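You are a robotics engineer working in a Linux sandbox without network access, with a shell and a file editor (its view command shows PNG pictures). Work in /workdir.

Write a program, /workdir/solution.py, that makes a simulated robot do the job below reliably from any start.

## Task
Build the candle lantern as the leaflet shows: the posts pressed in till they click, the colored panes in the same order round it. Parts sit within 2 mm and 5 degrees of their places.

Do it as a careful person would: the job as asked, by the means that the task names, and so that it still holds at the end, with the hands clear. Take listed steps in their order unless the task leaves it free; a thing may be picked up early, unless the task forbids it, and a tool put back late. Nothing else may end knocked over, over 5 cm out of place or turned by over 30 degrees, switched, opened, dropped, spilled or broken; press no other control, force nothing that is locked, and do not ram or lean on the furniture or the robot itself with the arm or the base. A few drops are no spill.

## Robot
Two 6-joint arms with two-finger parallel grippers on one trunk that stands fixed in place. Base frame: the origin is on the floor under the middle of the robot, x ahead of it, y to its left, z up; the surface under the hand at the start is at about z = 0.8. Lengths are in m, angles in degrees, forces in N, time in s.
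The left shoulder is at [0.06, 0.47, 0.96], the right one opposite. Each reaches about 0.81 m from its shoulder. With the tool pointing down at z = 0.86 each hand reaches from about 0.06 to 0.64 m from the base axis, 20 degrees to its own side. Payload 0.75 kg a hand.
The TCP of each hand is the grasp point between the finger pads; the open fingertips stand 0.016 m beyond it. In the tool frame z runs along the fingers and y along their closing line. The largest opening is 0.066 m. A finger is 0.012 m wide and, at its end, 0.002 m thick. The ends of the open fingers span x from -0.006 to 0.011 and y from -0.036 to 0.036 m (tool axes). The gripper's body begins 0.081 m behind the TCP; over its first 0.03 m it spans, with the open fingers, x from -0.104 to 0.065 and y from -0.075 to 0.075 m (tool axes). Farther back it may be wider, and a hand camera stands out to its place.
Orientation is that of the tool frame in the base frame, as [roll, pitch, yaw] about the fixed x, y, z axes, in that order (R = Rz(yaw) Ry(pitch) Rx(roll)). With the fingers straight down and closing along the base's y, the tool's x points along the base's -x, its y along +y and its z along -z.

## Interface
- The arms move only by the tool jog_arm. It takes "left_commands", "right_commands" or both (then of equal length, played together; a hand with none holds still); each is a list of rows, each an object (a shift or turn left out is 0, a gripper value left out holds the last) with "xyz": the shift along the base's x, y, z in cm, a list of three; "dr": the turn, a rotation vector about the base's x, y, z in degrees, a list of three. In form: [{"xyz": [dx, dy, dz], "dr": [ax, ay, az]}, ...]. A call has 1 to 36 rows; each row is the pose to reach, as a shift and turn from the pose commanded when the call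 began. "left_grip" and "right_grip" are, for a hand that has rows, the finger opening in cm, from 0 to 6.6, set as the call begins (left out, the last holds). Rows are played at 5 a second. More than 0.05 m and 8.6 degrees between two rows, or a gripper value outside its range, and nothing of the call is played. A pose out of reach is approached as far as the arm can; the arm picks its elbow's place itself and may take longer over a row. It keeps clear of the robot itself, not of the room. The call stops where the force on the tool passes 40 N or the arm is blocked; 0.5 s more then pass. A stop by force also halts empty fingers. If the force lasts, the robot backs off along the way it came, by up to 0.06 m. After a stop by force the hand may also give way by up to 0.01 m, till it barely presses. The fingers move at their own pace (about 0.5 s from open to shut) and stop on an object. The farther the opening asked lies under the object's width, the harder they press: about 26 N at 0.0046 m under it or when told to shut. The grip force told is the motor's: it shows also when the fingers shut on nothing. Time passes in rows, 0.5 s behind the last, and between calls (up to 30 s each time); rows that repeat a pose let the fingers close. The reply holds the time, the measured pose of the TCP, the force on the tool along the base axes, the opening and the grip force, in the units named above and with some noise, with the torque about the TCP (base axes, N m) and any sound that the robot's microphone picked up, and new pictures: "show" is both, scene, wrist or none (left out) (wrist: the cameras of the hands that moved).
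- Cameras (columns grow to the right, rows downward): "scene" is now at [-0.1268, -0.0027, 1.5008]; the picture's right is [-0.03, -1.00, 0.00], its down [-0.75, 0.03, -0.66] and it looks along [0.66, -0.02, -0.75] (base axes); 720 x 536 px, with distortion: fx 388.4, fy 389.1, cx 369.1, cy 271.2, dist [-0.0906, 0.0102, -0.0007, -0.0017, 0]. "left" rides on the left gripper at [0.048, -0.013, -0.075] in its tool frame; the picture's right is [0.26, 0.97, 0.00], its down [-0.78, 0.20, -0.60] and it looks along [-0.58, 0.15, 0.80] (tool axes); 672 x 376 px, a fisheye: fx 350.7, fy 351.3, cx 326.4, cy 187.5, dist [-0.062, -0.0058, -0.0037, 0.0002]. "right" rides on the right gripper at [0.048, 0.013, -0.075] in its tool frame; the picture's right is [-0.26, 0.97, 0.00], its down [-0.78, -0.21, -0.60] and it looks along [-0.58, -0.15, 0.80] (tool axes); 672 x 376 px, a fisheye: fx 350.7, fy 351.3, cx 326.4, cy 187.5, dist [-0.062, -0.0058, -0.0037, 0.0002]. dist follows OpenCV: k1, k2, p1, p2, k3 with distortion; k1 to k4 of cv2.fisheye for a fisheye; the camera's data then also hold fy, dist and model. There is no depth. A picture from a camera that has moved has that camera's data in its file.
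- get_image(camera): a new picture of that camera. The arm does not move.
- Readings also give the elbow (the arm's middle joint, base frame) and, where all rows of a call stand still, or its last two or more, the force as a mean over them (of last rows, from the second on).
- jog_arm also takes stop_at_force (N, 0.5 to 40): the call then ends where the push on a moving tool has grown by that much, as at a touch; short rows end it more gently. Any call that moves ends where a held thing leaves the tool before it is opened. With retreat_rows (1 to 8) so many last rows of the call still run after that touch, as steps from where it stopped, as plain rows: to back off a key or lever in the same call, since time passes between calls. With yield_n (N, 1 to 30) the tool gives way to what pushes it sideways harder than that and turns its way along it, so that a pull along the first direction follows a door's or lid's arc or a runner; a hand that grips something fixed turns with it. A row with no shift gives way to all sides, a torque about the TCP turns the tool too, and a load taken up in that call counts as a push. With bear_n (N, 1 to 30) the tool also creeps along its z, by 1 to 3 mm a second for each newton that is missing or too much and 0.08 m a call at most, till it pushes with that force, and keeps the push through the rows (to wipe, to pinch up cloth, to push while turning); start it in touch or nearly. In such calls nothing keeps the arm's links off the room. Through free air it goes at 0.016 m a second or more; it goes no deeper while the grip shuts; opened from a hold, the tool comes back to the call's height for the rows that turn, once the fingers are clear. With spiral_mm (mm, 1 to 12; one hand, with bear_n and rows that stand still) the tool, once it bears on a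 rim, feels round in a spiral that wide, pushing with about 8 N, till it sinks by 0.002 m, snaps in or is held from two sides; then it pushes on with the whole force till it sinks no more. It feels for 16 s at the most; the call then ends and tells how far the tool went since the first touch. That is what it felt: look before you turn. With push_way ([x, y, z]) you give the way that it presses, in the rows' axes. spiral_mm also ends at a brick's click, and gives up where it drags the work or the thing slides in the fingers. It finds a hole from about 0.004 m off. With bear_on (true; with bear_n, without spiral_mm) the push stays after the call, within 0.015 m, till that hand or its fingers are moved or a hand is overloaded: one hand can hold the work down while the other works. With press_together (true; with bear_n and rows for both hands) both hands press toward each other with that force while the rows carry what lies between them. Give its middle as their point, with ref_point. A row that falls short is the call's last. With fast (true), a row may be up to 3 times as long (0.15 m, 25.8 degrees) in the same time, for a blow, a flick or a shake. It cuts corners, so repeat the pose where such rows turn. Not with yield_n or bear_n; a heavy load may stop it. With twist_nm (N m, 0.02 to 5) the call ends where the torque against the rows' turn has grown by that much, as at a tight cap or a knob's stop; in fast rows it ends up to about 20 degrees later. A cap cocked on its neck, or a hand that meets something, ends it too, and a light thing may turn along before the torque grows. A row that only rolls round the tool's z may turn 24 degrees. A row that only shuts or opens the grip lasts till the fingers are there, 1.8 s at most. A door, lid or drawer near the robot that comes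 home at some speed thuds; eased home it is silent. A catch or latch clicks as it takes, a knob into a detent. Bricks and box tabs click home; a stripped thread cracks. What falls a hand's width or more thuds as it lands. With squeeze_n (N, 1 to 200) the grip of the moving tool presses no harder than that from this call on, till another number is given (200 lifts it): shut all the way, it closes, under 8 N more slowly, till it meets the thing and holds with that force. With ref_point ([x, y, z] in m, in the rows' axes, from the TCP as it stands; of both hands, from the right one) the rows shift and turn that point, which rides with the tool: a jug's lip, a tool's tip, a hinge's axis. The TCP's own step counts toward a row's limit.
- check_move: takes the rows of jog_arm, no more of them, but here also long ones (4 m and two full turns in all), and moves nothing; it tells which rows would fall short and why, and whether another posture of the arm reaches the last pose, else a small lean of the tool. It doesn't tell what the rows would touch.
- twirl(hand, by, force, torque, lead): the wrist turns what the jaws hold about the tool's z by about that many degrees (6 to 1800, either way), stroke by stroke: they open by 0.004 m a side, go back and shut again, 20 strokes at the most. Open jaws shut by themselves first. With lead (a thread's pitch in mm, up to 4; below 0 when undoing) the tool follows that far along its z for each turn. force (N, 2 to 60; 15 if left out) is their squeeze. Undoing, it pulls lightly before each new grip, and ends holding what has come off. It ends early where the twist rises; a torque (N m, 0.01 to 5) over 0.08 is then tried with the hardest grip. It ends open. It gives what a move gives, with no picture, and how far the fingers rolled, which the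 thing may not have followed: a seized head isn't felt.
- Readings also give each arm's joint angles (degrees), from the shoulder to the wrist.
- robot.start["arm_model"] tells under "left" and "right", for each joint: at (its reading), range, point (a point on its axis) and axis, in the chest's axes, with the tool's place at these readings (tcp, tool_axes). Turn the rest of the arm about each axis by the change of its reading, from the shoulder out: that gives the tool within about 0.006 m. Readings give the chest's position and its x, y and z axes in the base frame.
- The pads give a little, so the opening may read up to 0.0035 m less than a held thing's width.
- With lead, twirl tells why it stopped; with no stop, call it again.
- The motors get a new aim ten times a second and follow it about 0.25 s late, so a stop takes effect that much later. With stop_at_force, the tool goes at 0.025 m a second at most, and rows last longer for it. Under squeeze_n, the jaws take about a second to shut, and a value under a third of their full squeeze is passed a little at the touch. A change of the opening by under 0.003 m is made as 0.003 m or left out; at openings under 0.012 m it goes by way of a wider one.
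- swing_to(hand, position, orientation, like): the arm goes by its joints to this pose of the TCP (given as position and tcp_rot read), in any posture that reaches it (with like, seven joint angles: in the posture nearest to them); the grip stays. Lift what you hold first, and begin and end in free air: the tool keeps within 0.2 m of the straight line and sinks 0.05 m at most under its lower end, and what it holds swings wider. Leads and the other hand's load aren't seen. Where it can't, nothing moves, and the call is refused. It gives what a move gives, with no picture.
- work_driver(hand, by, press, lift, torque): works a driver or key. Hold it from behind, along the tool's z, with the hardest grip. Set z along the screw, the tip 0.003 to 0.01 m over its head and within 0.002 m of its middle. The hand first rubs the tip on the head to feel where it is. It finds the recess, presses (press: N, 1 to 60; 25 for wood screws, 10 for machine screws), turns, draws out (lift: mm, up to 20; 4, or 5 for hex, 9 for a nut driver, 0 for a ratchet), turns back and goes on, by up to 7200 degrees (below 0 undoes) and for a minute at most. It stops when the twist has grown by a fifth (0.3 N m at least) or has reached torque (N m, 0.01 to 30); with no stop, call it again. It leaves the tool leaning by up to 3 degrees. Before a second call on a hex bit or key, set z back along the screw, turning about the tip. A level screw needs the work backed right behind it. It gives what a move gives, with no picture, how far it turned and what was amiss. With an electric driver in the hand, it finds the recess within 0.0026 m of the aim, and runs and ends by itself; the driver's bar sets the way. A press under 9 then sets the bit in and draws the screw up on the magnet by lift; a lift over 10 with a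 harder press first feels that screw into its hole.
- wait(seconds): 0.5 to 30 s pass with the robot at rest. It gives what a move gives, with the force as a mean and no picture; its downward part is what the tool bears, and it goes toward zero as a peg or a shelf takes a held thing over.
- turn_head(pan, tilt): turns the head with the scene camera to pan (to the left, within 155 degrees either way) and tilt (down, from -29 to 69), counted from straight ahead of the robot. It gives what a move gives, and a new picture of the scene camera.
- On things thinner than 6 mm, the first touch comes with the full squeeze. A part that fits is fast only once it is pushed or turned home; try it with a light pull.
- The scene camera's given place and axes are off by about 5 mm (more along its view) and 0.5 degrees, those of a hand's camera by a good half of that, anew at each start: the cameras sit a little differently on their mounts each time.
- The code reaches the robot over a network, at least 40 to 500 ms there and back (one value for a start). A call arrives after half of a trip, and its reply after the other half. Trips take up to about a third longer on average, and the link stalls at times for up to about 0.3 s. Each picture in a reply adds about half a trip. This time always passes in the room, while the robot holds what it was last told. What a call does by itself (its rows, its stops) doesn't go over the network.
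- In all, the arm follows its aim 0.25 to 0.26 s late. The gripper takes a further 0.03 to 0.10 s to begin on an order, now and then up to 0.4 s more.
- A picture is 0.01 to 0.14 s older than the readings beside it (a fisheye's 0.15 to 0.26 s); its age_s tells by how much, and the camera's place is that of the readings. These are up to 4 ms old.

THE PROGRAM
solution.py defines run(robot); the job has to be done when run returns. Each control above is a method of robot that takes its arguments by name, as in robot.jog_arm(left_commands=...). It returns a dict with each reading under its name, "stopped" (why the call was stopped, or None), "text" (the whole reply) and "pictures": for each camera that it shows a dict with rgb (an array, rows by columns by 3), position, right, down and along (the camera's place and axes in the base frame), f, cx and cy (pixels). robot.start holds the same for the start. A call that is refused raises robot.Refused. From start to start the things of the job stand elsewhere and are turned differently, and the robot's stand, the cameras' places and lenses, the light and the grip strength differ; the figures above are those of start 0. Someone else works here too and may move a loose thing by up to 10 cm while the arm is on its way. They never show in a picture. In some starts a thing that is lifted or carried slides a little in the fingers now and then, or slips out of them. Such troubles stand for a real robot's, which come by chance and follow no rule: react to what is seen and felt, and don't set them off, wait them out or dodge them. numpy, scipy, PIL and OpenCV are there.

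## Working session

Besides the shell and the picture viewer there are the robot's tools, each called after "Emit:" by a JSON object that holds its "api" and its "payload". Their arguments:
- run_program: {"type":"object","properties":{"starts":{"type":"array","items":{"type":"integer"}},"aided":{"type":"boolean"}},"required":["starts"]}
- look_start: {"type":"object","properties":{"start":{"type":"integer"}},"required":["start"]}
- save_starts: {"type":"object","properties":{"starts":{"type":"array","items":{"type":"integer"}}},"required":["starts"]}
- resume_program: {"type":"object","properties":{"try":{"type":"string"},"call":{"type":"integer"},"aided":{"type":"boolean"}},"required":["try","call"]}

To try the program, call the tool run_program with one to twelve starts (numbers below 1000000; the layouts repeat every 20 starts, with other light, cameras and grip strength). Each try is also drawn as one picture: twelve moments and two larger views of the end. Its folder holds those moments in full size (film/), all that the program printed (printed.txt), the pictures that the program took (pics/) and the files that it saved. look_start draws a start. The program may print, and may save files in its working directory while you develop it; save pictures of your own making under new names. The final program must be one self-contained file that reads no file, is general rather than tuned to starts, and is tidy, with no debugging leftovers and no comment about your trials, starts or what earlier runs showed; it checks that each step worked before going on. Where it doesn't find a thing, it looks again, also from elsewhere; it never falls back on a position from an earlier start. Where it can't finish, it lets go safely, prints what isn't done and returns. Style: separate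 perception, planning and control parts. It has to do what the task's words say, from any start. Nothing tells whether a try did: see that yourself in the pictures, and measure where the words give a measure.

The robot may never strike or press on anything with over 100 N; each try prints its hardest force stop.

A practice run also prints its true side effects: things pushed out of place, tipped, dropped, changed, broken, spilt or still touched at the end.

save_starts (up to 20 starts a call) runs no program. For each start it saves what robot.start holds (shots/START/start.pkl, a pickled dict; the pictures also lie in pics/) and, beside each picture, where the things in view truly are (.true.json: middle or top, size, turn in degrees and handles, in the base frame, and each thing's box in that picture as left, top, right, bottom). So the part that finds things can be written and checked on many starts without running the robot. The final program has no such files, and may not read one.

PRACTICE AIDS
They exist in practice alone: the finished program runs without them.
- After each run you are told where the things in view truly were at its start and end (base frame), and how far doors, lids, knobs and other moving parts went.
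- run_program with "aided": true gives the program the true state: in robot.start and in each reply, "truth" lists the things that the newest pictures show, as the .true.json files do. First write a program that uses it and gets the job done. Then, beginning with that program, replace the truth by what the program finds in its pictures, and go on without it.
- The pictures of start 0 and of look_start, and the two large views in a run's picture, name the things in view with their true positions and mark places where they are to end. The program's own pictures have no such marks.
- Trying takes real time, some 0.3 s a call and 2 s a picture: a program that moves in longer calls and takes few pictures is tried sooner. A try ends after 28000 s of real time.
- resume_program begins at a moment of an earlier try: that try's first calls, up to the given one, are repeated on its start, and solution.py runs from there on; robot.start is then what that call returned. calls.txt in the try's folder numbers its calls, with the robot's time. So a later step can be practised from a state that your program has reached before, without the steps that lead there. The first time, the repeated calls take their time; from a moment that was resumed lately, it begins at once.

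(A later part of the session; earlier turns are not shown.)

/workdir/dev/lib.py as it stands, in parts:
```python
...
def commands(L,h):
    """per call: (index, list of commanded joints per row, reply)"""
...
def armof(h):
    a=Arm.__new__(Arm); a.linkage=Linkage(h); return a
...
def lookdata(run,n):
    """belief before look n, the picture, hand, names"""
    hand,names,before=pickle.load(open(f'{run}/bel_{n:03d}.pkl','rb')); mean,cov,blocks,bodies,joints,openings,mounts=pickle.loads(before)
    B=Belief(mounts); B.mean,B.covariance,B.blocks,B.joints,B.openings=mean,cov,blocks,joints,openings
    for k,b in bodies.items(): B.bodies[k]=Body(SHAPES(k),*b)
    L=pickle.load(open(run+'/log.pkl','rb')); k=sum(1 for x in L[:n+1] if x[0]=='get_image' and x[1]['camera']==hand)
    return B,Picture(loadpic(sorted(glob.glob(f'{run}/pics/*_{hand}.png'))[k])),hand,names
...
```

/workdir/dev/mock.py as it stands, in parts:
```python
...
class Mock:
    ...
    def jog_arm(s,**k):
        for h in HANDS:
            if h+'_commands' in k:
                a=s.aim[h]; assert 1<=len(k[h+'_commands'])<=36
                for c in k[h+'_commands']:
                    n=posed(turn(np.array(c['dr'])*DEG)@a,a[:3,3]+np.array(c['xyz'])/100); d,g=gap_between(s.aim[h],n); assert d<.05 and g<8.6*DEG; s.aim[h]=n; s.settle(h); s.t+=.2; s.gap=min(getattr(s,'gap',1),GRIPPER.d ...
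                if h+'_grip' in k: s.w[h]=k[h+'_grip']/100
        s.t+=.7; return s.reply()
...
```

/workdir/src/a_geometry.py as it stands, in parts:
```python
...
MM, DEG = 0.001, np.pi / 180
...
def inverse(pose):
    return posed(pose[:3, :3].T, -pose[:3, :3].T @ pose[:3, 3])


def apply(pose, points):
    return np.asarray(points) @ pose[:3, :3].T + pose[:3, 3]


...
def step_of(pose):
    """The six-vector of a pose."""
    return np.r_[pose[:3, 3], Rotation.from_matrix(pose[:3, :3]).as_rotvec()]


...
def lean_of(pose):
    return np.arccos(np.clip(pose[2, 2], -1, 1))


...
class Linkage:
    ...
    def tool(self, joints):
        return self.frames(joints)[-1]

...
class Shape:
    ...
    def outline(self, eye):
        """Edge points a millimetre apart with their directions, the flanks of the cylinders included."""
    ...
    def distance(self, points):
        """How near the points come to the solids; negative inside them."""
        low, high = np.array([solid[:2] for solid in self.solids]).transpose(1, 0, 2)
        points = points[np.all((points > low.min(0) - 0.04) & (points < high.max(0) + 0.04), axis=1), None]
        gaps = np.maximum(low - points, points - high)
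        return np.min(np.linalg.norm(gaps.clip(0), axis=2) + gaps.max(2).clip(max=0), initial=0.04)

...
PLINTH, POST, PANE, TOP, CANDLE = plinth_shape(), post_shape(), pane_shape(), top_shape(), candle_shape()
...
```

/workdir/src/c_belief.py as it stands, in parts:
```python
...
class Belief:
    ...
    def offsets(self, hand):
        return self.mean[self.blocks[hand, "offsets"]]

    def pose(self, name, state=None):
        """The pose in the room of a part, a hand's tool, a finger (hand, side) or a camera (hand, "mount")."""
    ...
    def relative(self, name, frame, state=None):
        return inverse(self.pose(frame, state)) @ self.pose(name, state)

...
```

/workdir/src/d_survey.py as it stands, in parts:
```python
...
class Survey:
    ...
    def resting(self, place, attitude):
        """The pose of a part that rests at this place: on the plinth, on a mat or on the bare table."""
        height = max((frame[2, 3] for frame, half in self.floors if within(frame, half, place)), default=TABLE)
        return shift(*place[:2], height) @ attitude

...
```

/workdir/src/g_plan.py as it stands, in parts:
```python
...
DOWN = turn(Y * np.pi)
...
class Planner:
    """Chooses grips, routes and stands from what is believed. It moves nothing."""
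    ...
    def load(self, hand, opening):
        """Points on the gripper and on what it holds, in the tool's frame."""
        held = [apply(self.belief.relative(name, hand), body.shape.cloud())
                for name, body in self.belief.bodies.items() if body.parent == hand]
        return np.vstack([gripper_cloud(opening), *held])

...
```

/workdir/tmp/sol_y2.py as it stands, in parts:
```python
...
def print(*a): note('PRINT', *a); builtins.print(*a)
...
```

```bash
cd /workdir && cp final_v029.py solution.py; grep -n "=====" runs/034_start1019/out.txt; awk '/===== blue pane/{f=1} f' runs/034_start1019/out.txt | cut -c1-260 | head -120
```

```text
1:===== candle
55:===== first post
88:===== second post
130:===== third post
146:===== third post
193:===== fourth post
241:===== pink pane
283:===== blue pane
306:===== blue pane
335:===== blue pane
352:===== blue pane
359:===== blue pane
===== blue pane
hold blue pane [-17.54   0.    89.72] mm [  0. -35.   0.] deg tilt 35
  look 315 right blue pane:99/0.97 green pane:113/0.84 yellow pane:55/0.98
  look 317 right blue pane:112/0.97 green pane:100/0.85 yellow pane:68/0.94
reach blue pane [-0.6   1.87  1.91] mm [-0.2 -0.3  0. ] deg
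gripped #319 t745 F [0.3, -0.1, -0.1] w 0.002 
  look 321 right blue pane:90/0.99
held [ 0.32 -0.27  1.87] mm [-0.2 -0.4 -0.3] deg
view left cam [-0.27  0.13  0.17] tilt 30
  look 325 left plinth:348/0.94 blue pane:86/0.26
  look 327 left plinth:346/0.96 blue pane:86/0.20
  look 328 right blue pane:90/0.29 plinth:168/0.99
  look 329 right blue pane:84/0.63 plinth:125/0.99
  look 331 left plinth:339/0.96 blue pane:92/0.43
  look 332 right blue pane:85/0.53 plinth:115/0.97
  hover [[-9.75, 0.18, 26.48], [-9.82, 0.73, 23.28]] side 15.96 dq [ 0.07  0.05  4.29  3.75 -5.11 -3.67]
  look 334 left plinth:341/0.96 blue pane:97/0.52
  look 335 right blue pane:78/0.33 plinth:115/0.93
  hover [[13.34, 2.02, 32.43], [13.34, 1.67, 32.11]] side 9.45 dq [-1.32 -1.15  7.73  3.62 -4.81 -7.05]
  look 337 left plinth:342/0.96 blue pane:95/0.38
  look 338 right blue pane:72/0.32 plinth:119/0.13
  look 339 right blue pane:63/0.35 plinth:119/0.17
PRINT While fitting the blue pane: the blue pane is not seen in the hand.
===== blue pane
survey {'post mat': ['[540.14 384.56 808.  ] mm [0. 0. 0.] deg'], 'pane mat': ['[ 547.12 -208.77  808.  ] mm [0. 0. 3.] deg'], 'plinth': ['[506.11  59.   818.  ] mm [  0.    0.  -83.9] deg'], 'top': ['[560.57 -83.76 808.  ] mm [  0.   0. 173.] deg'], 'yellow p
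view left cam [-0.04  0.2   0.17] tilt 20
  look 347 left plinth:430/0.90 post mat:14/1.00 pane mat:50/0.98
view left cam [-0.16  0.13  0.17] tilt 20
  look 349 left plinth:624/0.90 post mat:66/1.00 pane mat:25/0.84
view left cam [-0.24  0.12  0.15] tilt 30
  look 354 left plinth:418/0.95 blue pane:113/0.61
  look 356 left plinth:422/0.96 blue pane:89/0.51
  look 357 right blue pane:79/0.23 plinth:201/0.63
  look 359 left plinth:427/0.96 blue pane:115/0.63
  look 360 right blue pane:65/0.11 plinth:186/0.54
  hover [[7.0, -5.92, 28.88], [6.99, -7.24, 28.55]] side 6.17 dq [-0.95  0.18  3.96  4.06 -0.82 -5.08]
  look 362 left plinth:424/0.94 blue pane:115/0.60
  look 363 right blue pane:65/0.03 plinth:168/0.30
  hover [[4.85, -3.99, 29.01], [4.84, -5.43, 28.61]] side 6.69 dq [-0.84  1.32  2.92  3.96 -0.37 -5.1 ]
  look 365 left plinth:428/0.94 blue pane:115/0.62
  look 366 right blue pane:71/0.17 plinth:152/0.26
  hover [[4.54, -4.82, 29.3], [4.53, -5.9, 28.97]] side 7.15 dq [-0.6   1.2   3.4   4.03 -0.72 -5.48]
  look 368 left plinth:429/0.96 blue pane:95/0.57
  look 369 right blue pane:68/0.09 plinth:132/0.23
  hover [[5.14, -3.93, 29.25], [5.14, -4.08, 28.88]] side 8.55 dq [-0.46  0.91  4.05  4.5  -1.38 -6.33]
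  look 371 left plinth:423/0.94 blue pane:96/0.51
  look 372 right blue pane:75/0.09 plinth:114/0.19
  hover [[3.81, -4.78, 29.43], [3.8, -6.22, 29.15]] side 8.77 dq [-0.51  1.67  2.82  3.93  0.27 -5.95]
  look 374 left plinth:423/0.96 blue pane:93/0.30
  look 375 right blue pane:69/0.12 plinth:84/0.11
  look 376 right blue pane:77/0.17 plinth:88/0.09
PRINT While fitting the blue pane: the blue pane is not seen in the hand.
===== blue pane
survey {'post mat': ['[540.14 384.56 808.  ] mm [0. 0. 0.] deg'], 'pane mat': ['[ 547.12 -208.77  808.  ] mm [0. 0. 3.] deg'], 'plinth': ['[506.28  60.12 818.  ] mm [  0.    0.  -84.9] deg'], 'top': ['[560.88 -83.75 808.  ] mm [  0.   0. 173.] deg'], 'yellow p
view left cam [-0.04  0.2   0.17] tilt 20
  look 384 left plinth:414/0.89 post mat:16/1.00 pane mat:50/0.96
view left cam [-0.12  0.09  0.17] tilt 10
  look 386 left plinth:550/0.89 post mat:64/0.98 pane mat:22/0.86
view left cam [-0.21  0.1   0.13] tilt 30
  look 391 left plinth:522/0.93 blue pane:111/0.59
  look 393 left plinth:512/0.93 blue pane:138/0.59
  look 394 right blue pane:71/0.30 plinth:53/0.21
  look 396 left plinth:512/0.94 blue pane:137/0.64
  look 397 right blue pane:71/0.55 plinth:17/0.82
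  hover [[-22.83, -2.59, 26.68], [-28.49, -5.78, -3.85]] side 60.74 dq [  0.34  12.46  -1.1   20.68  19.32 -16.1 ]
  look 399 left plinth:520/0.95 blue pane:74/0.38
  look 400 right blue pane:72/0.31 plinth:0/0.00
  look 401 right blue pane:72/0.42 plinth:0/0.00
PRINT While fitting the blue pane: the blue pane is not seen in the hand.
===== blue pane
survey {'post mat': ['[540.14 384.56 808.  ] mm [0. 0. 0.] deg'], 'pane mat': ['[ 547.12 -208.77  808.  ] mm [0. 0. 3.] deg'], 'plinth': ['[507.79  60.95 818.  ] mm [  0.    0.  -83.9] deg'], 'top': ['[560.88 -83.75 808.  ] mm [  0.   0. 173.] deg'], 'yellow p
view left cam [-0.08  0.12  0.17] tilt 10
  look 410 left plinth:551/0.89 post mat:42/1.00 pane mat:32/0.97
view left cam [-0.2   0.07  0.17] tilt 20
  look 412 left plinth:536/0.93 post mat:141/1.00 pane mat:76/0.84
PRINT While fitting the blue pane: the blue pane's place is out of reach.
===== blue pane
survey {'post mat': ['[540.14 384.56 808.  ] mm [0. 0. 0.] deg'], 'pane mat': ['[ 547.12 -208.77  808.  ] mm [0. 0. 3.] deg'], 'plinth': ['[507.54  61.06 818.  ] mm [  0.   0. -84.] deg'], 'top': ['[560.88 -83.75 808.  ] mm [  0.   0. 173.] deg'], 'yellow pane
view left cam [-0.04  0.2   0.17] tilt 20
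  look 418 left plinth:411/0.91 post mat:15/1.00 pane mat:51/0.96
view left cam [-0.16  0.13  0.17] tilt 20
  look 420 left plinth:622/0.88 post mat:67/0.99 pane mat:24/0.83
PRINT While fitting the blue pane: the blue pane's place is out of reach.
STOPPED time_s: 1053.3
left_position: [0.3056, 0.6009, 1.0797]
left_tcp_rot: [179.8, 2.1, -177.0]
left_contact_force: [1.1, 1.3, 0.6]
left_moment: [-0.03, 0.08, -0.05]
left_width: 0.066
left_grasp_force: 0.1
left_joint angles: [-28.6, -16.5, 0.0, 103.7, 0.7, 90.8, -25.6]
left_elbow: [0.0349, 0.4571, 1.265]
right_position: [0.5171, -0.3583, 0.9193]
right_tcp_rot: [-23.0, 74.8, 63.0]
right_contact_force: [-1.1, -0.7, 0.6]
right_moment: [0.05, 0.01, 0.01]
right_width: 0.0019
right_grasp_force: 23.7
right_joint angles: [-10.4, 50.0, 0.0, 91.8, 93.1, 105.3, -146.6]
right_elbow: [0.324, -0.5191, 1.107]
right joints allow a turn about the tool's z of: [320.0, -20.0]
chest position: [-0.0001, 0.0, 0.96]
chest axes: [[1.0, 0.0, 0.0], [0.0, 1.0, 0.0], [0.0, 0.0, 1.0]]
head pan, tilt: [0.0, 50.0]
stops so far: 1, the hardest at 40 N
stopped in row 8 (right hand): the force on the tool passed its limit at 40 N (the readings are from after the stop); the commanded pose is now the measured one
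PRINT While putting a part back: the right arm was stopped: stopped in row 8 (right hand): the force on the tool passed its limit at 40 N (the readings are from after the stop); the commanded pose is now the measured one.
PRINT END 1063.0 left ['blue pane', 'green pane', 'yellow pane', 'top']
```

View /workdir/runs/034_start1019/film.png

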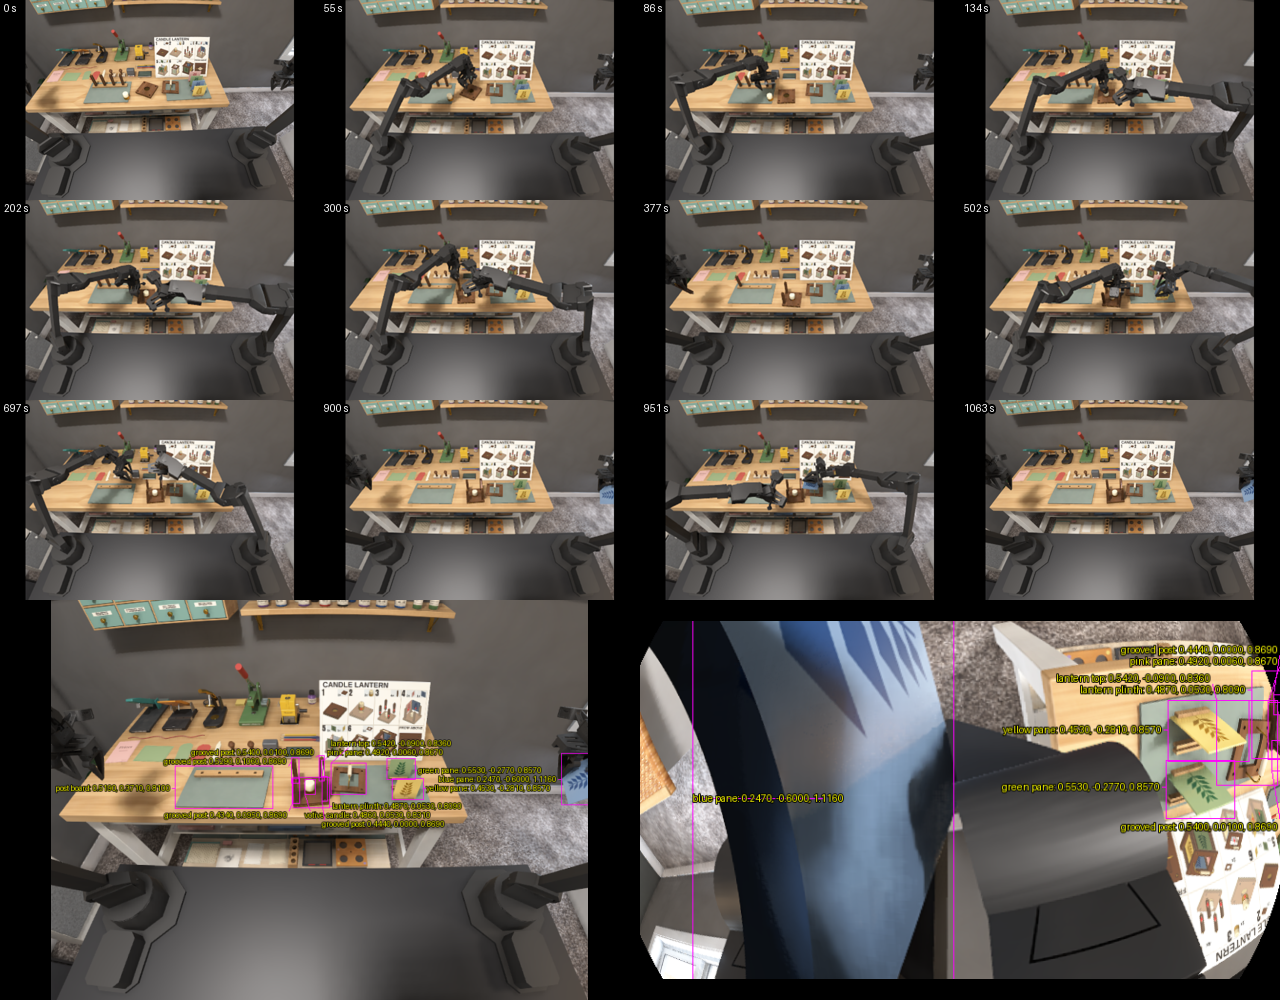

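```bash
cd /workdir/runs/034_start1019 && python3 - <<'EOF'
import cv2, numpy as np, glob
fs = [glob.glob('ov_%03d_*.jpg' % n)[0] for n in (321, 325, 327, 328, 329, 332)]
ims = [cv2.resize(cv2.imread(f), None, fx=.6, fy=.6, interpolation=cv2.INTER_AREA) for f in fs]
for im, f in zip(ims, fs): cv2.putText(im, f, (10, 25), 0, .7, (0, 0, 255), 2)
cv2.imwrite('/workdir/tmp/a.png', np.vstack([np.hstack(ims[k:k + 2]) for k in (0, 2, 4)]))
import pickle
log = pickle.load(open('log.pkl', 'rb'))
for k in range(318, 341):
    n, kw, r = log[k]
    t = [x for x in r.get('truth', []) if x['name'] == 'blue pane']
    print(k, n, kw.get('camera', ''), r.get('time_s'), r.get('right_position'), r.get('right_tcp_rot'), r.get('right_width'), r.get('right_contact_force'), r.get('heard', ''), [(x['centre'], x['yaw'], x['tilt']) for x in t])
EOF
```

```text
318 jog_arm  743.3 [0.506, -0.2988, 0.9025] [179.0, 37.1, -91.1] 0.0236 [-1.7, -0.8, -0.9]  [([0.503, -0.279, 0.857], -88.0, 0)]
319 jog_arm  744.9 [0.5063, -0.2992, 0.9024] [179.0, 37.0, -91.2] 0.002 [0.3, -0.1, -0.1]  [([0.503, -0.279, 0.857], -88.0, 1)]
320 jog_arm  747.3 [0.5069, -0.299, 0.9267] [178.7, 37.1, -91.5] 0.002 [4.6, 0.1, -0.8]  [([0.503, -0.279, 0.881], -88.0, 0)]
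321 get_image right None None None None None  [([0.503, -0.278, 0.882], -89.0, 0)]
322 jog_arm  753.5 [0.4454, 0.0244, 1.035] [177.5, 36.9, -86.5] 0.002 [9.6, 8.1, 5.5]  [([0.451, 0.0, 0.967], -85.0, 59)]
323 jog_arm  764.0 [0.4444, 0.0247, 1.0351] [177.5, 36.9, -86.5] 0.0018 [5.9, 4.2, 1.5]  [([0.451, 0.0, 0.967], -85.0, 59)]
324 jog_arm  765.6 [0.4443, 0.0247, 1.0351] [177.5, 36.9, -86.4] 0.0018 [6.2, 3.9, 1.4]  [([0.451, 0.0, 0.967], -85.0, 59)]
325 get_image left None None None None None  [([0.451, 0.0, 0.967], -85.0, 59)]
326 jog_arm  768.1 [0.4439, 0.0251, 1.0299] [177.5, 36.6, -86.1] 0.002 [-1.4, -1.5, -1.0]  [([0.45, -0.006, 0.966], -85.0, 66)]
327 get_image left None None None None None  [([0.45, -0.006, 0.966], -85.0, 66)]
328 get_image right None None None None None  [([0.45, -0.006, 0.966], -85.0, 66)]
329 get_image right None None None None None  [([0.45, -0.006, 0.967], -85.0, 66)]
330 jog_arm  773.7 [0.4452, 0.0147, 1.0265] [-174.5, 42.9, -80.6] 0.002 [2.5, 2.1, 3.8]  [([0.455, -0.01, 0.96], -94.0, 61)]
331 get_image left None None None None None  [([0.455, -0.01, 0.96], -94.0, 61)]
332 get_image right None None None None None  [([0.455, -0.01, 0.96], -94.0, 61)]
333 jog_arm  777.9 [0.4454, 0.0234, 1.0153] [-173.5, 46.1, -80.4] 0.0019 [1.3, 0.0, 5.7]  [([0.457, -0.011, 0.958], -111.0, 76)]
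334 get_image left None None None None None  [([0.457, -0.011, 0.958], -111.0, 76)]
335 get_image right None None None None None  [([0.457, -0.011, 0.958], -112.0, 77)]
336 jog_arm  781.7 [0.4425, 0.0204, 1.0046] [-170.6, 48.7, -77.9] 0.0021 [2.2, 6.7, 13.2]  [([0.458, -0.02, 0.958], -163.0, 89)]
337 get_image left None None None None None  [([0.458, -0.02, 0.958], -163.0, 89)]
338 get_image right None None None None None  [([0.458, -0.02, 0.958], -163.0, 90)]
339 get_image right None None None None None  [([0.459, -0.02, 0.958], -164.0, 90)]
340 jog_arm  793.4 [0.442, 0.0205, 1.0037] [-170.7, 48.7, -77.9] 0.0023 [0.4, 4.2, 12.6]  [([0.459, -0.02, 0.958], -167.0, 91)]
```

View /workdir/tmp/a.png

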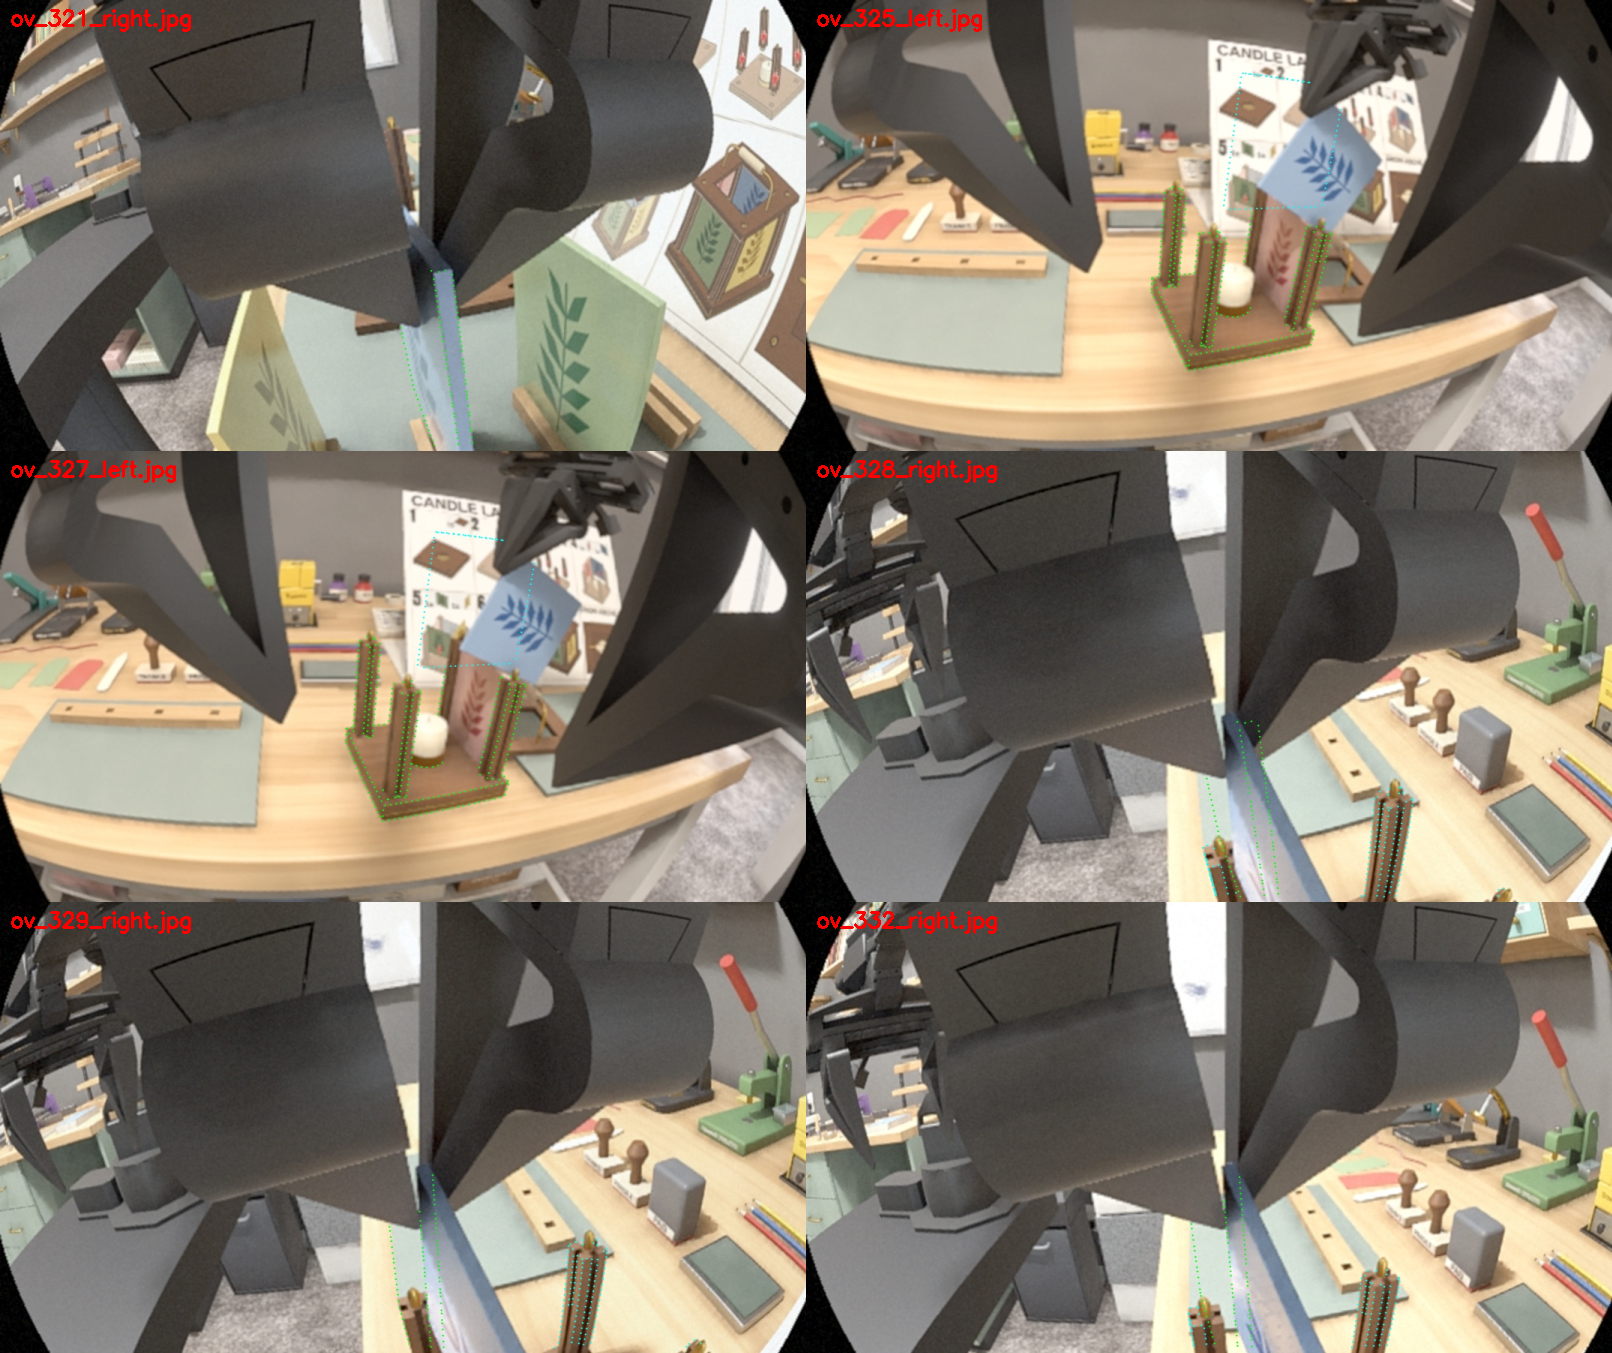

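```bash
cd /workdir && cat dev/lib.py | head -60; ls runs/034_start1019 | head -20; ls runs/034_start1019/film; sed -n 320,326p runs/034_start1019/calls.txt | cut -c1-300
```

```text
import glob,pickle,json,sys,time
from scipy.optimize import least_squares
exec(''.join(open(f).read() for f in sorted(glob.glob('/workdir/src/[a-y]_*.py'))))
np.set_printoptions(linewidth=200,suppress=True,precision=2)
def rtool(r,h): return posed(Rotation.from_euler('xyz',r[h+'_tcp_rot'],degrees=True).as_matrix(),r[h+'_position'])
def drawpts(pic,sets,scale=2,gamma=0.7):
    im=cv2.resize((255*(np.clip(pic.rgb[:,:,::-1],0,255)/255.)**gamma).astype(np.uint8),None,fx=scale,fy=scale,interpolation=cv2.INTER_CUBIC)
    for uv,col in sets:
        for u in np.asarray(uv).reshape(-1,2):
            if np.all(np.abs(u)<5000): cv2.circle(im,tuple(np.round(((u+0.5)*scale-0.5)*16).astype(int)),14,col,-1,cv2.LINE_AA,4)
    return im
def sheet(path,ims,cols):
    H=max(i.shape[0] for i in ims);W=max(i.shape[1] for i in ims);M=np.zeros((-(-len(ims)//cols)*H,cols*W,3),np.uint8)
    for k,im in enumerate(ims): r,c=divmod(k,cols); M[r*H:r*H+im.shape[0],c*W:c*W+im.shape[1]]=im
    cv2.imwrite(path,M)
def label(im,t,y=14): cv2.putText(im,t,(4,y),0,0.5,(0,0,255),1); return im
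def commands(L,h):
    """per call: (index, list of commanded joints per row, reply)"""
    K=Linkage(h); aim=rtool(L[0][2],h); out=[]
    for i,(n,k,r) in enumerate(L):
        if n=='swing_to' and k['hand']==h: aim=posed(Rotation.from_euler('xyz',k['orientation'],degrees=True).as_matrix(),k['position']); out.append((i,np.array([K.solve(aim)]),r)) if 'like' in k else 0
        if h+'_commands' in k:
            P=[posed(turn(np.array(c['dr'])*DEG)@aim,aim[:3,3]+np.array(c['xyz'])/100) for c in k[h+'_commands']]; aim=P[-1]
            if r['stopped']: aim=rtool(r,h)
            out.append((i,np.array([K.solve(p) for p in P]),r))
    return out
class _R: pass
def armof(h):
    a=Arm.__new__(Arm); a.linkage=Linkage(h); return a
SHAPES=lambda n: MAT if n in MATS else kind_of(n).shape
def loadpic(path):
    d=json.load(open(path[:-4]+'.json')); d['rgb']=cv2.imread(path)[:,:,::-1]; return d
def lookdata(run,n):
    """belief before look n, the picture, hand, names"""
    hand,names,before=pickle.load(open(f'{run}/bel_{n:03d}.pkl','rb')); mean,cov,blocks,bodies,joints,openings,mounts=pickle.loads(before)
    B=Belief(mounts); B.mean,B.covariance,B.blocks,B.joints,B.openings=mean,cov,blocks,joints,openings
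    for k,b in bodies.items(): B.bodies[k]=Body(SHAPES(k),*b)
    L=pickle.load(open(run+'/log.pkl','rb')); k=sum(1 for x in L[:n+1] if x[0]=='get_image' and x[1]['camera']==hand)
    return B,Picture(loadpic(sorted(glob.glob(f'{run}/pics/*_{hand}.png'))[k])),hand,names
def zoom(pic,sets,centre,half,size=600,flip=True):
    s=size/(2*half); x,y=centre
    M=np.array([[s,0,-(x-half)*s+(s-1)/2*0],[0,s,-(y-half)*s]]); im=cv2.warpAffine((255*(pic.rgb[:,:,::-1]/255.)**.7).astype(np.uint8),M,(size,size),flags=cv2.INTER_CUBIC)
    for uv,col in sets:
        for u in np.asarray(uv).reshape(-1,2):
            if np.all(np.abs(u)<3000): cv2.circle(im,tuple(np.round((M@[*u,1])*16).astype(int).tolist()),18,col,-1,cv2.LINE_AA,4)
    return im[::-1,::-1].copy() if flip else im
bel_007.pkl
bel_009.pkl
bel_011.pkl
bel_013.pkl
bel_015.pkl
bel_017.pkl
bel_027.pkl
bel_029.pkl
bel_031.pkl
bel_035.pkl
bel_039.pkl
bel_041.pkl
bel_042.pkl
bel_044.pkl
bel_045.pkl
bel_047.pkl
bel_048.pkl
bel_050.pkl
bel_051.pkl
bel_053.pkl
00_0s.png
01_55s.png
02_86s.png
03_134s.png
04_202s.png
05_300s.png
06_377s.png
07_502s.png
08_697s.png
09_900s.png
10_951s.png
11_1063s.png
320 747.3 s jog_arm
321 747.3 s get_image
322 753.5 s jog_arm
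323 764.0 s jog_arm
324 765.6 s jog_arm
325 765.7 s get_image
326 768.1 s jog_arm
```

```bash
cd /workdir && cat > tmp/t1.py <<'EOF'
exec(open('/workdir/dev/lib.py').read())
run='runs/034_start1019'
B,pic,hand,names=lookdata(run,325)
L=pickle.load(open(run+'/log.pkl','rb'))
C={i:(q,r) for i,q,r in commands(L,'right')}
P=Planner(B); a=armof('right')
rel=B.relative('blue pane','right'); cloud=apply(rel,PANE.outline(np.ones(3))[0])
print('offsets',B.offsets('right')/DEG)
for n in B.bodies: print(n,B.bodies[n].parent,step_of(B.pose(n))/[MM,MM,MM,DEG,DEG,DEG])
for q in C[322][0]:
    j=2*q-a.resting(q); T=a.linkage.tool(j+B.offsets('right'))
    pts=apply(T,cloud); g={n:B.bodies[n].shape.distance(apply(inverse(B.pose(n)),pts)) for n in B.bodies if n!='blue pane'}
    n=min(g,key=g.get)
    print((q/DEG).round(1),(T[:3,3]/MM).round(0),'tilt %.0f'%(lean_of(T@DOWN)/DEG),'low',(pts[pts[:,2].argmin()]/MM).round(0),n,'%.0f'%(g[n]/MM))
EOF
python3 tmp/t1.py
```

```text
offsets [ 1.3   0.42 -0.08 -2.45  0.1  -0.94]
third post plinth [ 428.02   95.29  818.53   -0.22   -0.04 -173.22]
second post plinth [534.69  11.3  818.31  -0.02   0.14   6.78]
first post plinth [523.35 106.63 818.29  -0.02   0.14   6.78]
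candle plinth [481.33  53.29 807.42  -0.02   0.14   6.78]
post mat None [511.14 374.18 808.32   0.04   0.22  -0.31]
pane mat None [ 521.58 -210.87  807.59   -0.      0.17    2.35]
plinth None [481.35  53.29 818.42  -0.13   0.09 -83.22]
top None [534.25 -88.36 808.     0.     0.    -7.  ]
yellow pane None [ 449.38 -275.79  807.51    2.64   -0.89   92.4 ]
green pane None [ 550.16 -275.74  806.32    0.47    0.33   92.64]
blue pane right [436.88  46.27 939.11   0.28  -0.08  96.31]
pink pane plinth [487.02   5.63 818.43  -0.02   0.14   6.78]
fourth post plinth [ 439.36   -0.04  818.56   -0.22   -0.04 -173.22]
[  6.4  20.7  87.   39.9  70.8 -96.3] [ 503. -295.  951.] tilt 35 low [ 503. -320.  863.] third post 40
[  6.4  19.2  84.6  39.2  73.9 -93.9] [ 503. -295.  975.] tilt 35 low [ 502. -320.  886.] third post 40
[  6.4  18.   81.7  38.6  77.1 -91.4] [ 502. -296.  998.] tilt 35 low [ 502. -320.  910.] third post 40
[  6.4  17.1  78.4  38.1  80.5 -89. ] [ 502. -296. 1022.] tilt 35 low [ 502. -320.  934.] third post 40
[  6.4  16.6  74.7  37.8  84.  -86.5] [ 501. -296. 1046.] tilt 35 low [ 501. -320.  958.] third post 40
[  6.4  16.6  74.7  37.8  84.  -86.5] [ 501. -296. 1046.] tilt 35 low [ 501. -320.  958.] third post 40
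[  9.5  19.8  71.6  37.2  83.2 -83.8] [ 508. -271. 1035.] tilt 34 low [ 506. -212.  947.] third post 40
[ 12.3  21.7  68.5  36.7  82.8 -81.1] [ 512. -247. 1035.] tilt 34 low [ 508. -188.  947.] third post 40
[ 15.2  23.5  65.4  36.1  82.4 -78.4] [ 513. -223. 1035.] tilt 34 low [ 510. -164.  946.] third post 40
[ 18.   25.4  62.3  35.6  81.9 -75.7] [ 513. -198. 1035.] tilt 34 low [ 510. -140.  946.] third post 40
[ 20.8  27.2  59.2  35.   81.5 -73. ] [ 512. -173. 1035.] tilt 33 low [ 508. -114.  946.] third post 40
[ 23.7  29.1  56.1  34.5  81.  -70.3] [ 508. -147. 1035.] tilt 33 low [504. -89. 946.] third post 40
[ 26.5  30.9  53.   33.9  80.6 -67.6] [ 503. -121. 1035.] tilt 34 low [498. -63. 946.] third post 40
[ 29.3  32.8  49.9  33.4  80.2 -64.9] [ 496.  -95. 1035.] tilt 34 low [491. -37. 946.] third post 40
[ 32.2  34.6  46.8  32.8  79.7 -62.3] [ 488.  -69. 1034.] tilt 34 low [482. -11. 946.] pink pane 32
[ 35.   36.5  43.7  32.3  79.3 -59.6] [ 477.  -44. 1034.] tilt 34 low [471.  15. 945.] pink pane 29
[ 37.9  38.3  40.6  31.7  78.8 -56.9] [ 465.  -18. 1033.] tilt 35 low [467. -43. 945.] fourth post 28
[ 40.7  40.2  37.5  31.2  78.4 -54.2] [ 451.    7. 1033.] tilt 35 low [453. -17. 944.] fourth post 21
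[ 43.5  42.1  34.4  30.6  78.  -51.5] [ 435.   31. 1032.] tilt 36 low [438.   7. 943.] fourth post 18
[ 43.5  42.1  34.4  30.6  78.  -51.5] [ 435.   31. 1032.] tilt 36 low [438.   7. 943.] fourth post 18
[ 43.7  45.8  28.3  29.8  82.  -49.4] [ 435.   33. 1024.] tilt 34 low [429.  91. 935.] third post 10
[ 43.7  45.8  28.3  29.8  82.  -49.4] [ 435.   33. 1024.] tilt 34 low [429.  91. 935.] third post 10
[ 43.7  45.8  28.3  29.8  82.  -49.4] [ 435.   33. 1024.] tilt 34 low [429.  91. 935.] third post 10
[ 43.5  45.1  28.7  30.   81.9 -49.7] [ 436.   31. 1029.] tilt 35 low [430.  90. 941.] fourth post 15
```

```bash
cd /workdir && python3 - <<'EOF'
import pickle
L=pickle.load(open('runs/034_start1019/log.pkl','rb'))
for k in (319,321,322,325,337):
    print(k,[(t['name'][:12],t['centre'],t['yaw'],t['tilt']) for t in L[k][2]['truth'] if t['name'] in('lantern plinth','lantern top','pink pane')])
print(L[322][2]['text'])
rows=L[322][1]['right_commands']
open('solution.py','w').write('''
ROWS = %r
def run(robot):
    def show(r): print(r.get('time_s'), r.get('right_position'), r.get('right_width'), [(t['centre'], t['yaw'], t['tilt']) for t in r.get('truth', []) if t['name'] == 'blue pane'])
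    show(robot.jog_arm(right_commands=ROWS[:13], show='scene'))
    show(robot.get_image(camera='right'))
''' % rows)
EOF
```

```text
319 [('lantern plin', [0.487, 0.052, 0.809], -84.0, 0), ('pink pane', [0.491, 0.004, 0.867], -174.0, 0), ('lantern top', [0.543, -0.09, 0.836], -6.0, 0)]
321 [('lantern plin', [0.487, 0.052, 0.809], -84.0, 0), ('pink pane', [0.491, 0.004, 0.867], -174.0, 0), ('lantern top', [0.542, -0.09, 0.836], -6.0, 0)]
322 [('lantern plin', [0.487, 0.052, 0.809], -84.0, 0), ('pink pane', [0.491, 0.005, 0.867], -174.0, 0), ('lantern top', [0.542, -0.09, 0.836], -6.0, 0)]
325 [('lantern plin', [0.487, 0.052, 0.809], -84.0, 0), ('pink pane', [0.491, 0.005, 0.867], -174.0, 0), ('lantern top', [0.542, -0.09, 0.836], -6.0, 0)]
337 [('lantern plin', [0.487, 0.052, 0.809], -84.0, 0), ('pink pane', [0.491, 0.004, 0.867], -174.0, 1), ('lantern top', [0.542, -0.09, 0.836], -6.0, 0)]
time_s: 753.5
left_position: [0.3074, 0.6016, 1.0797]
left_tcp_rot: [179.5, 2.5, -177.0]
left_contact_force: [-0.6, -0.6, -0.7]
left_moment: [-0.02, 0.01, 0.0]
left_width: 0.066
left_grasp_force: 0.0
left_joint angles: [-28.4, -16.5, 0.0, 103.7, 0.6, 90.4, -25.4]
left_elbow: [0.0349, 0.457, 1.265]
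right_position: [0.4454, 0.0244, 1.035]
right_tcp_rot: [177.5, 36.9, -86.5]
right_contact_force: [9.6, 8.1, 5.5]
right_moment: [-0.29, 0.05, -0.05]
right_width: 0.002
right_grasp_force: 24.1
right_joint angles: [43.1, 46.4, 0.0, 30.0, 29.6, 81.4, -49.9]
right_elbow: [0.2489, -0.294, 1.1241]
right joints allow a turn about the tool's z of: [220.0, -120.0]
chest position: [-0.0001, 0.0, 0.96]
chest axes: [[1.0, 0.0, 0.0], [0.0, 1.0, 0.0], [0.0, 0.0, 1.0]]
head pan, tilt: [0.0, 50.0]
```

Emit:
{"api": "resume_program", "payload": {"try": "034_start1019", "call": 321, "aided": true}}

```text
start 1019: the program ran to its end; ended at 750 s after 2 calls; force stops 0; side effects: none; picture: runs/035_start1019/film.png
truly, at the start (base frame, m): lantern plinth middle [0.527, 0.084, 0.809], turned -27.0 degrees; votive candle middle [0.453, 0.225, 0.832], turned -140.0 degrees; blue pane middle [0.503, -0.279, 0.857], turned -88.0 degrees; pink pane middle [0.603, -0.275, 0.857], turned -88.0 degrees; yellow pane middle [0.453, -0.281, 0.857], turned -88.0 degrees; green pane middle [0.553, -0.277, 0.857], turned -88.0 degrees; lantern top middle [0.543, -0.09, 0.836], turned -6.0 degrees; grooved post middle [0.576, 0.475, 0.87], turned -90.0 degrees; grooved post middle [0.575, 0.405, 0.87], turned -90.0 degrees; grooved post middle [0.575, 0.335, 0.87], turned -90.0 degrees; grooved post middle [0.574, 0.265, 0.87], turned -90.0 degrees
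truly, at the end (base frame, m): lantern plinth middle [0.487, 0.052, 0.809], turned -84.0 degrees; votive candle middle [0.486, 0.052, 0.831], turned -140.0 degrees; blue pane middle [0.465, -0.332, 0.855], turned -95.0 degrees; pink pane middle [0.491, 0.004, 0.867], turned -174.0 degrees; yellow pane middle [0.449, -0.281, 0.857], turned -88.0 degrees; green pane middle [0.553, -0.277, 0.857], turned -88.0 degrees; lantern top middle [0.542, -0.09, 0.836], turned -6.0 degrees; grooved post middle [0.444, -0.001, 0.869], turned 97.0 degrees; grooved post middle [0.434, 0.095, 0.869], turned 96.0 degrees; grooved post middle [0.54, 0.01, 0.869], turned -84.0 degrees; grooved post middle [0.529, 0.105, 0.869], turned -84.0 degrees; pane board middle [0.526, -0.213, 0.81], turned -88.0 degrees; leaflet middle [0.758, -0.19, 0.933], turned -90.0 degrees; post board middle [0.519, 0.371, 0.81], turned -91.0 degrees
749.3 [0.5064, -0.2983, 1.018] 0.0 [([0.465, -0.332, 0.855], -95.0, 20)]
None None None [([0.465, -0.332, 0.855], -95.0, 20)]
```

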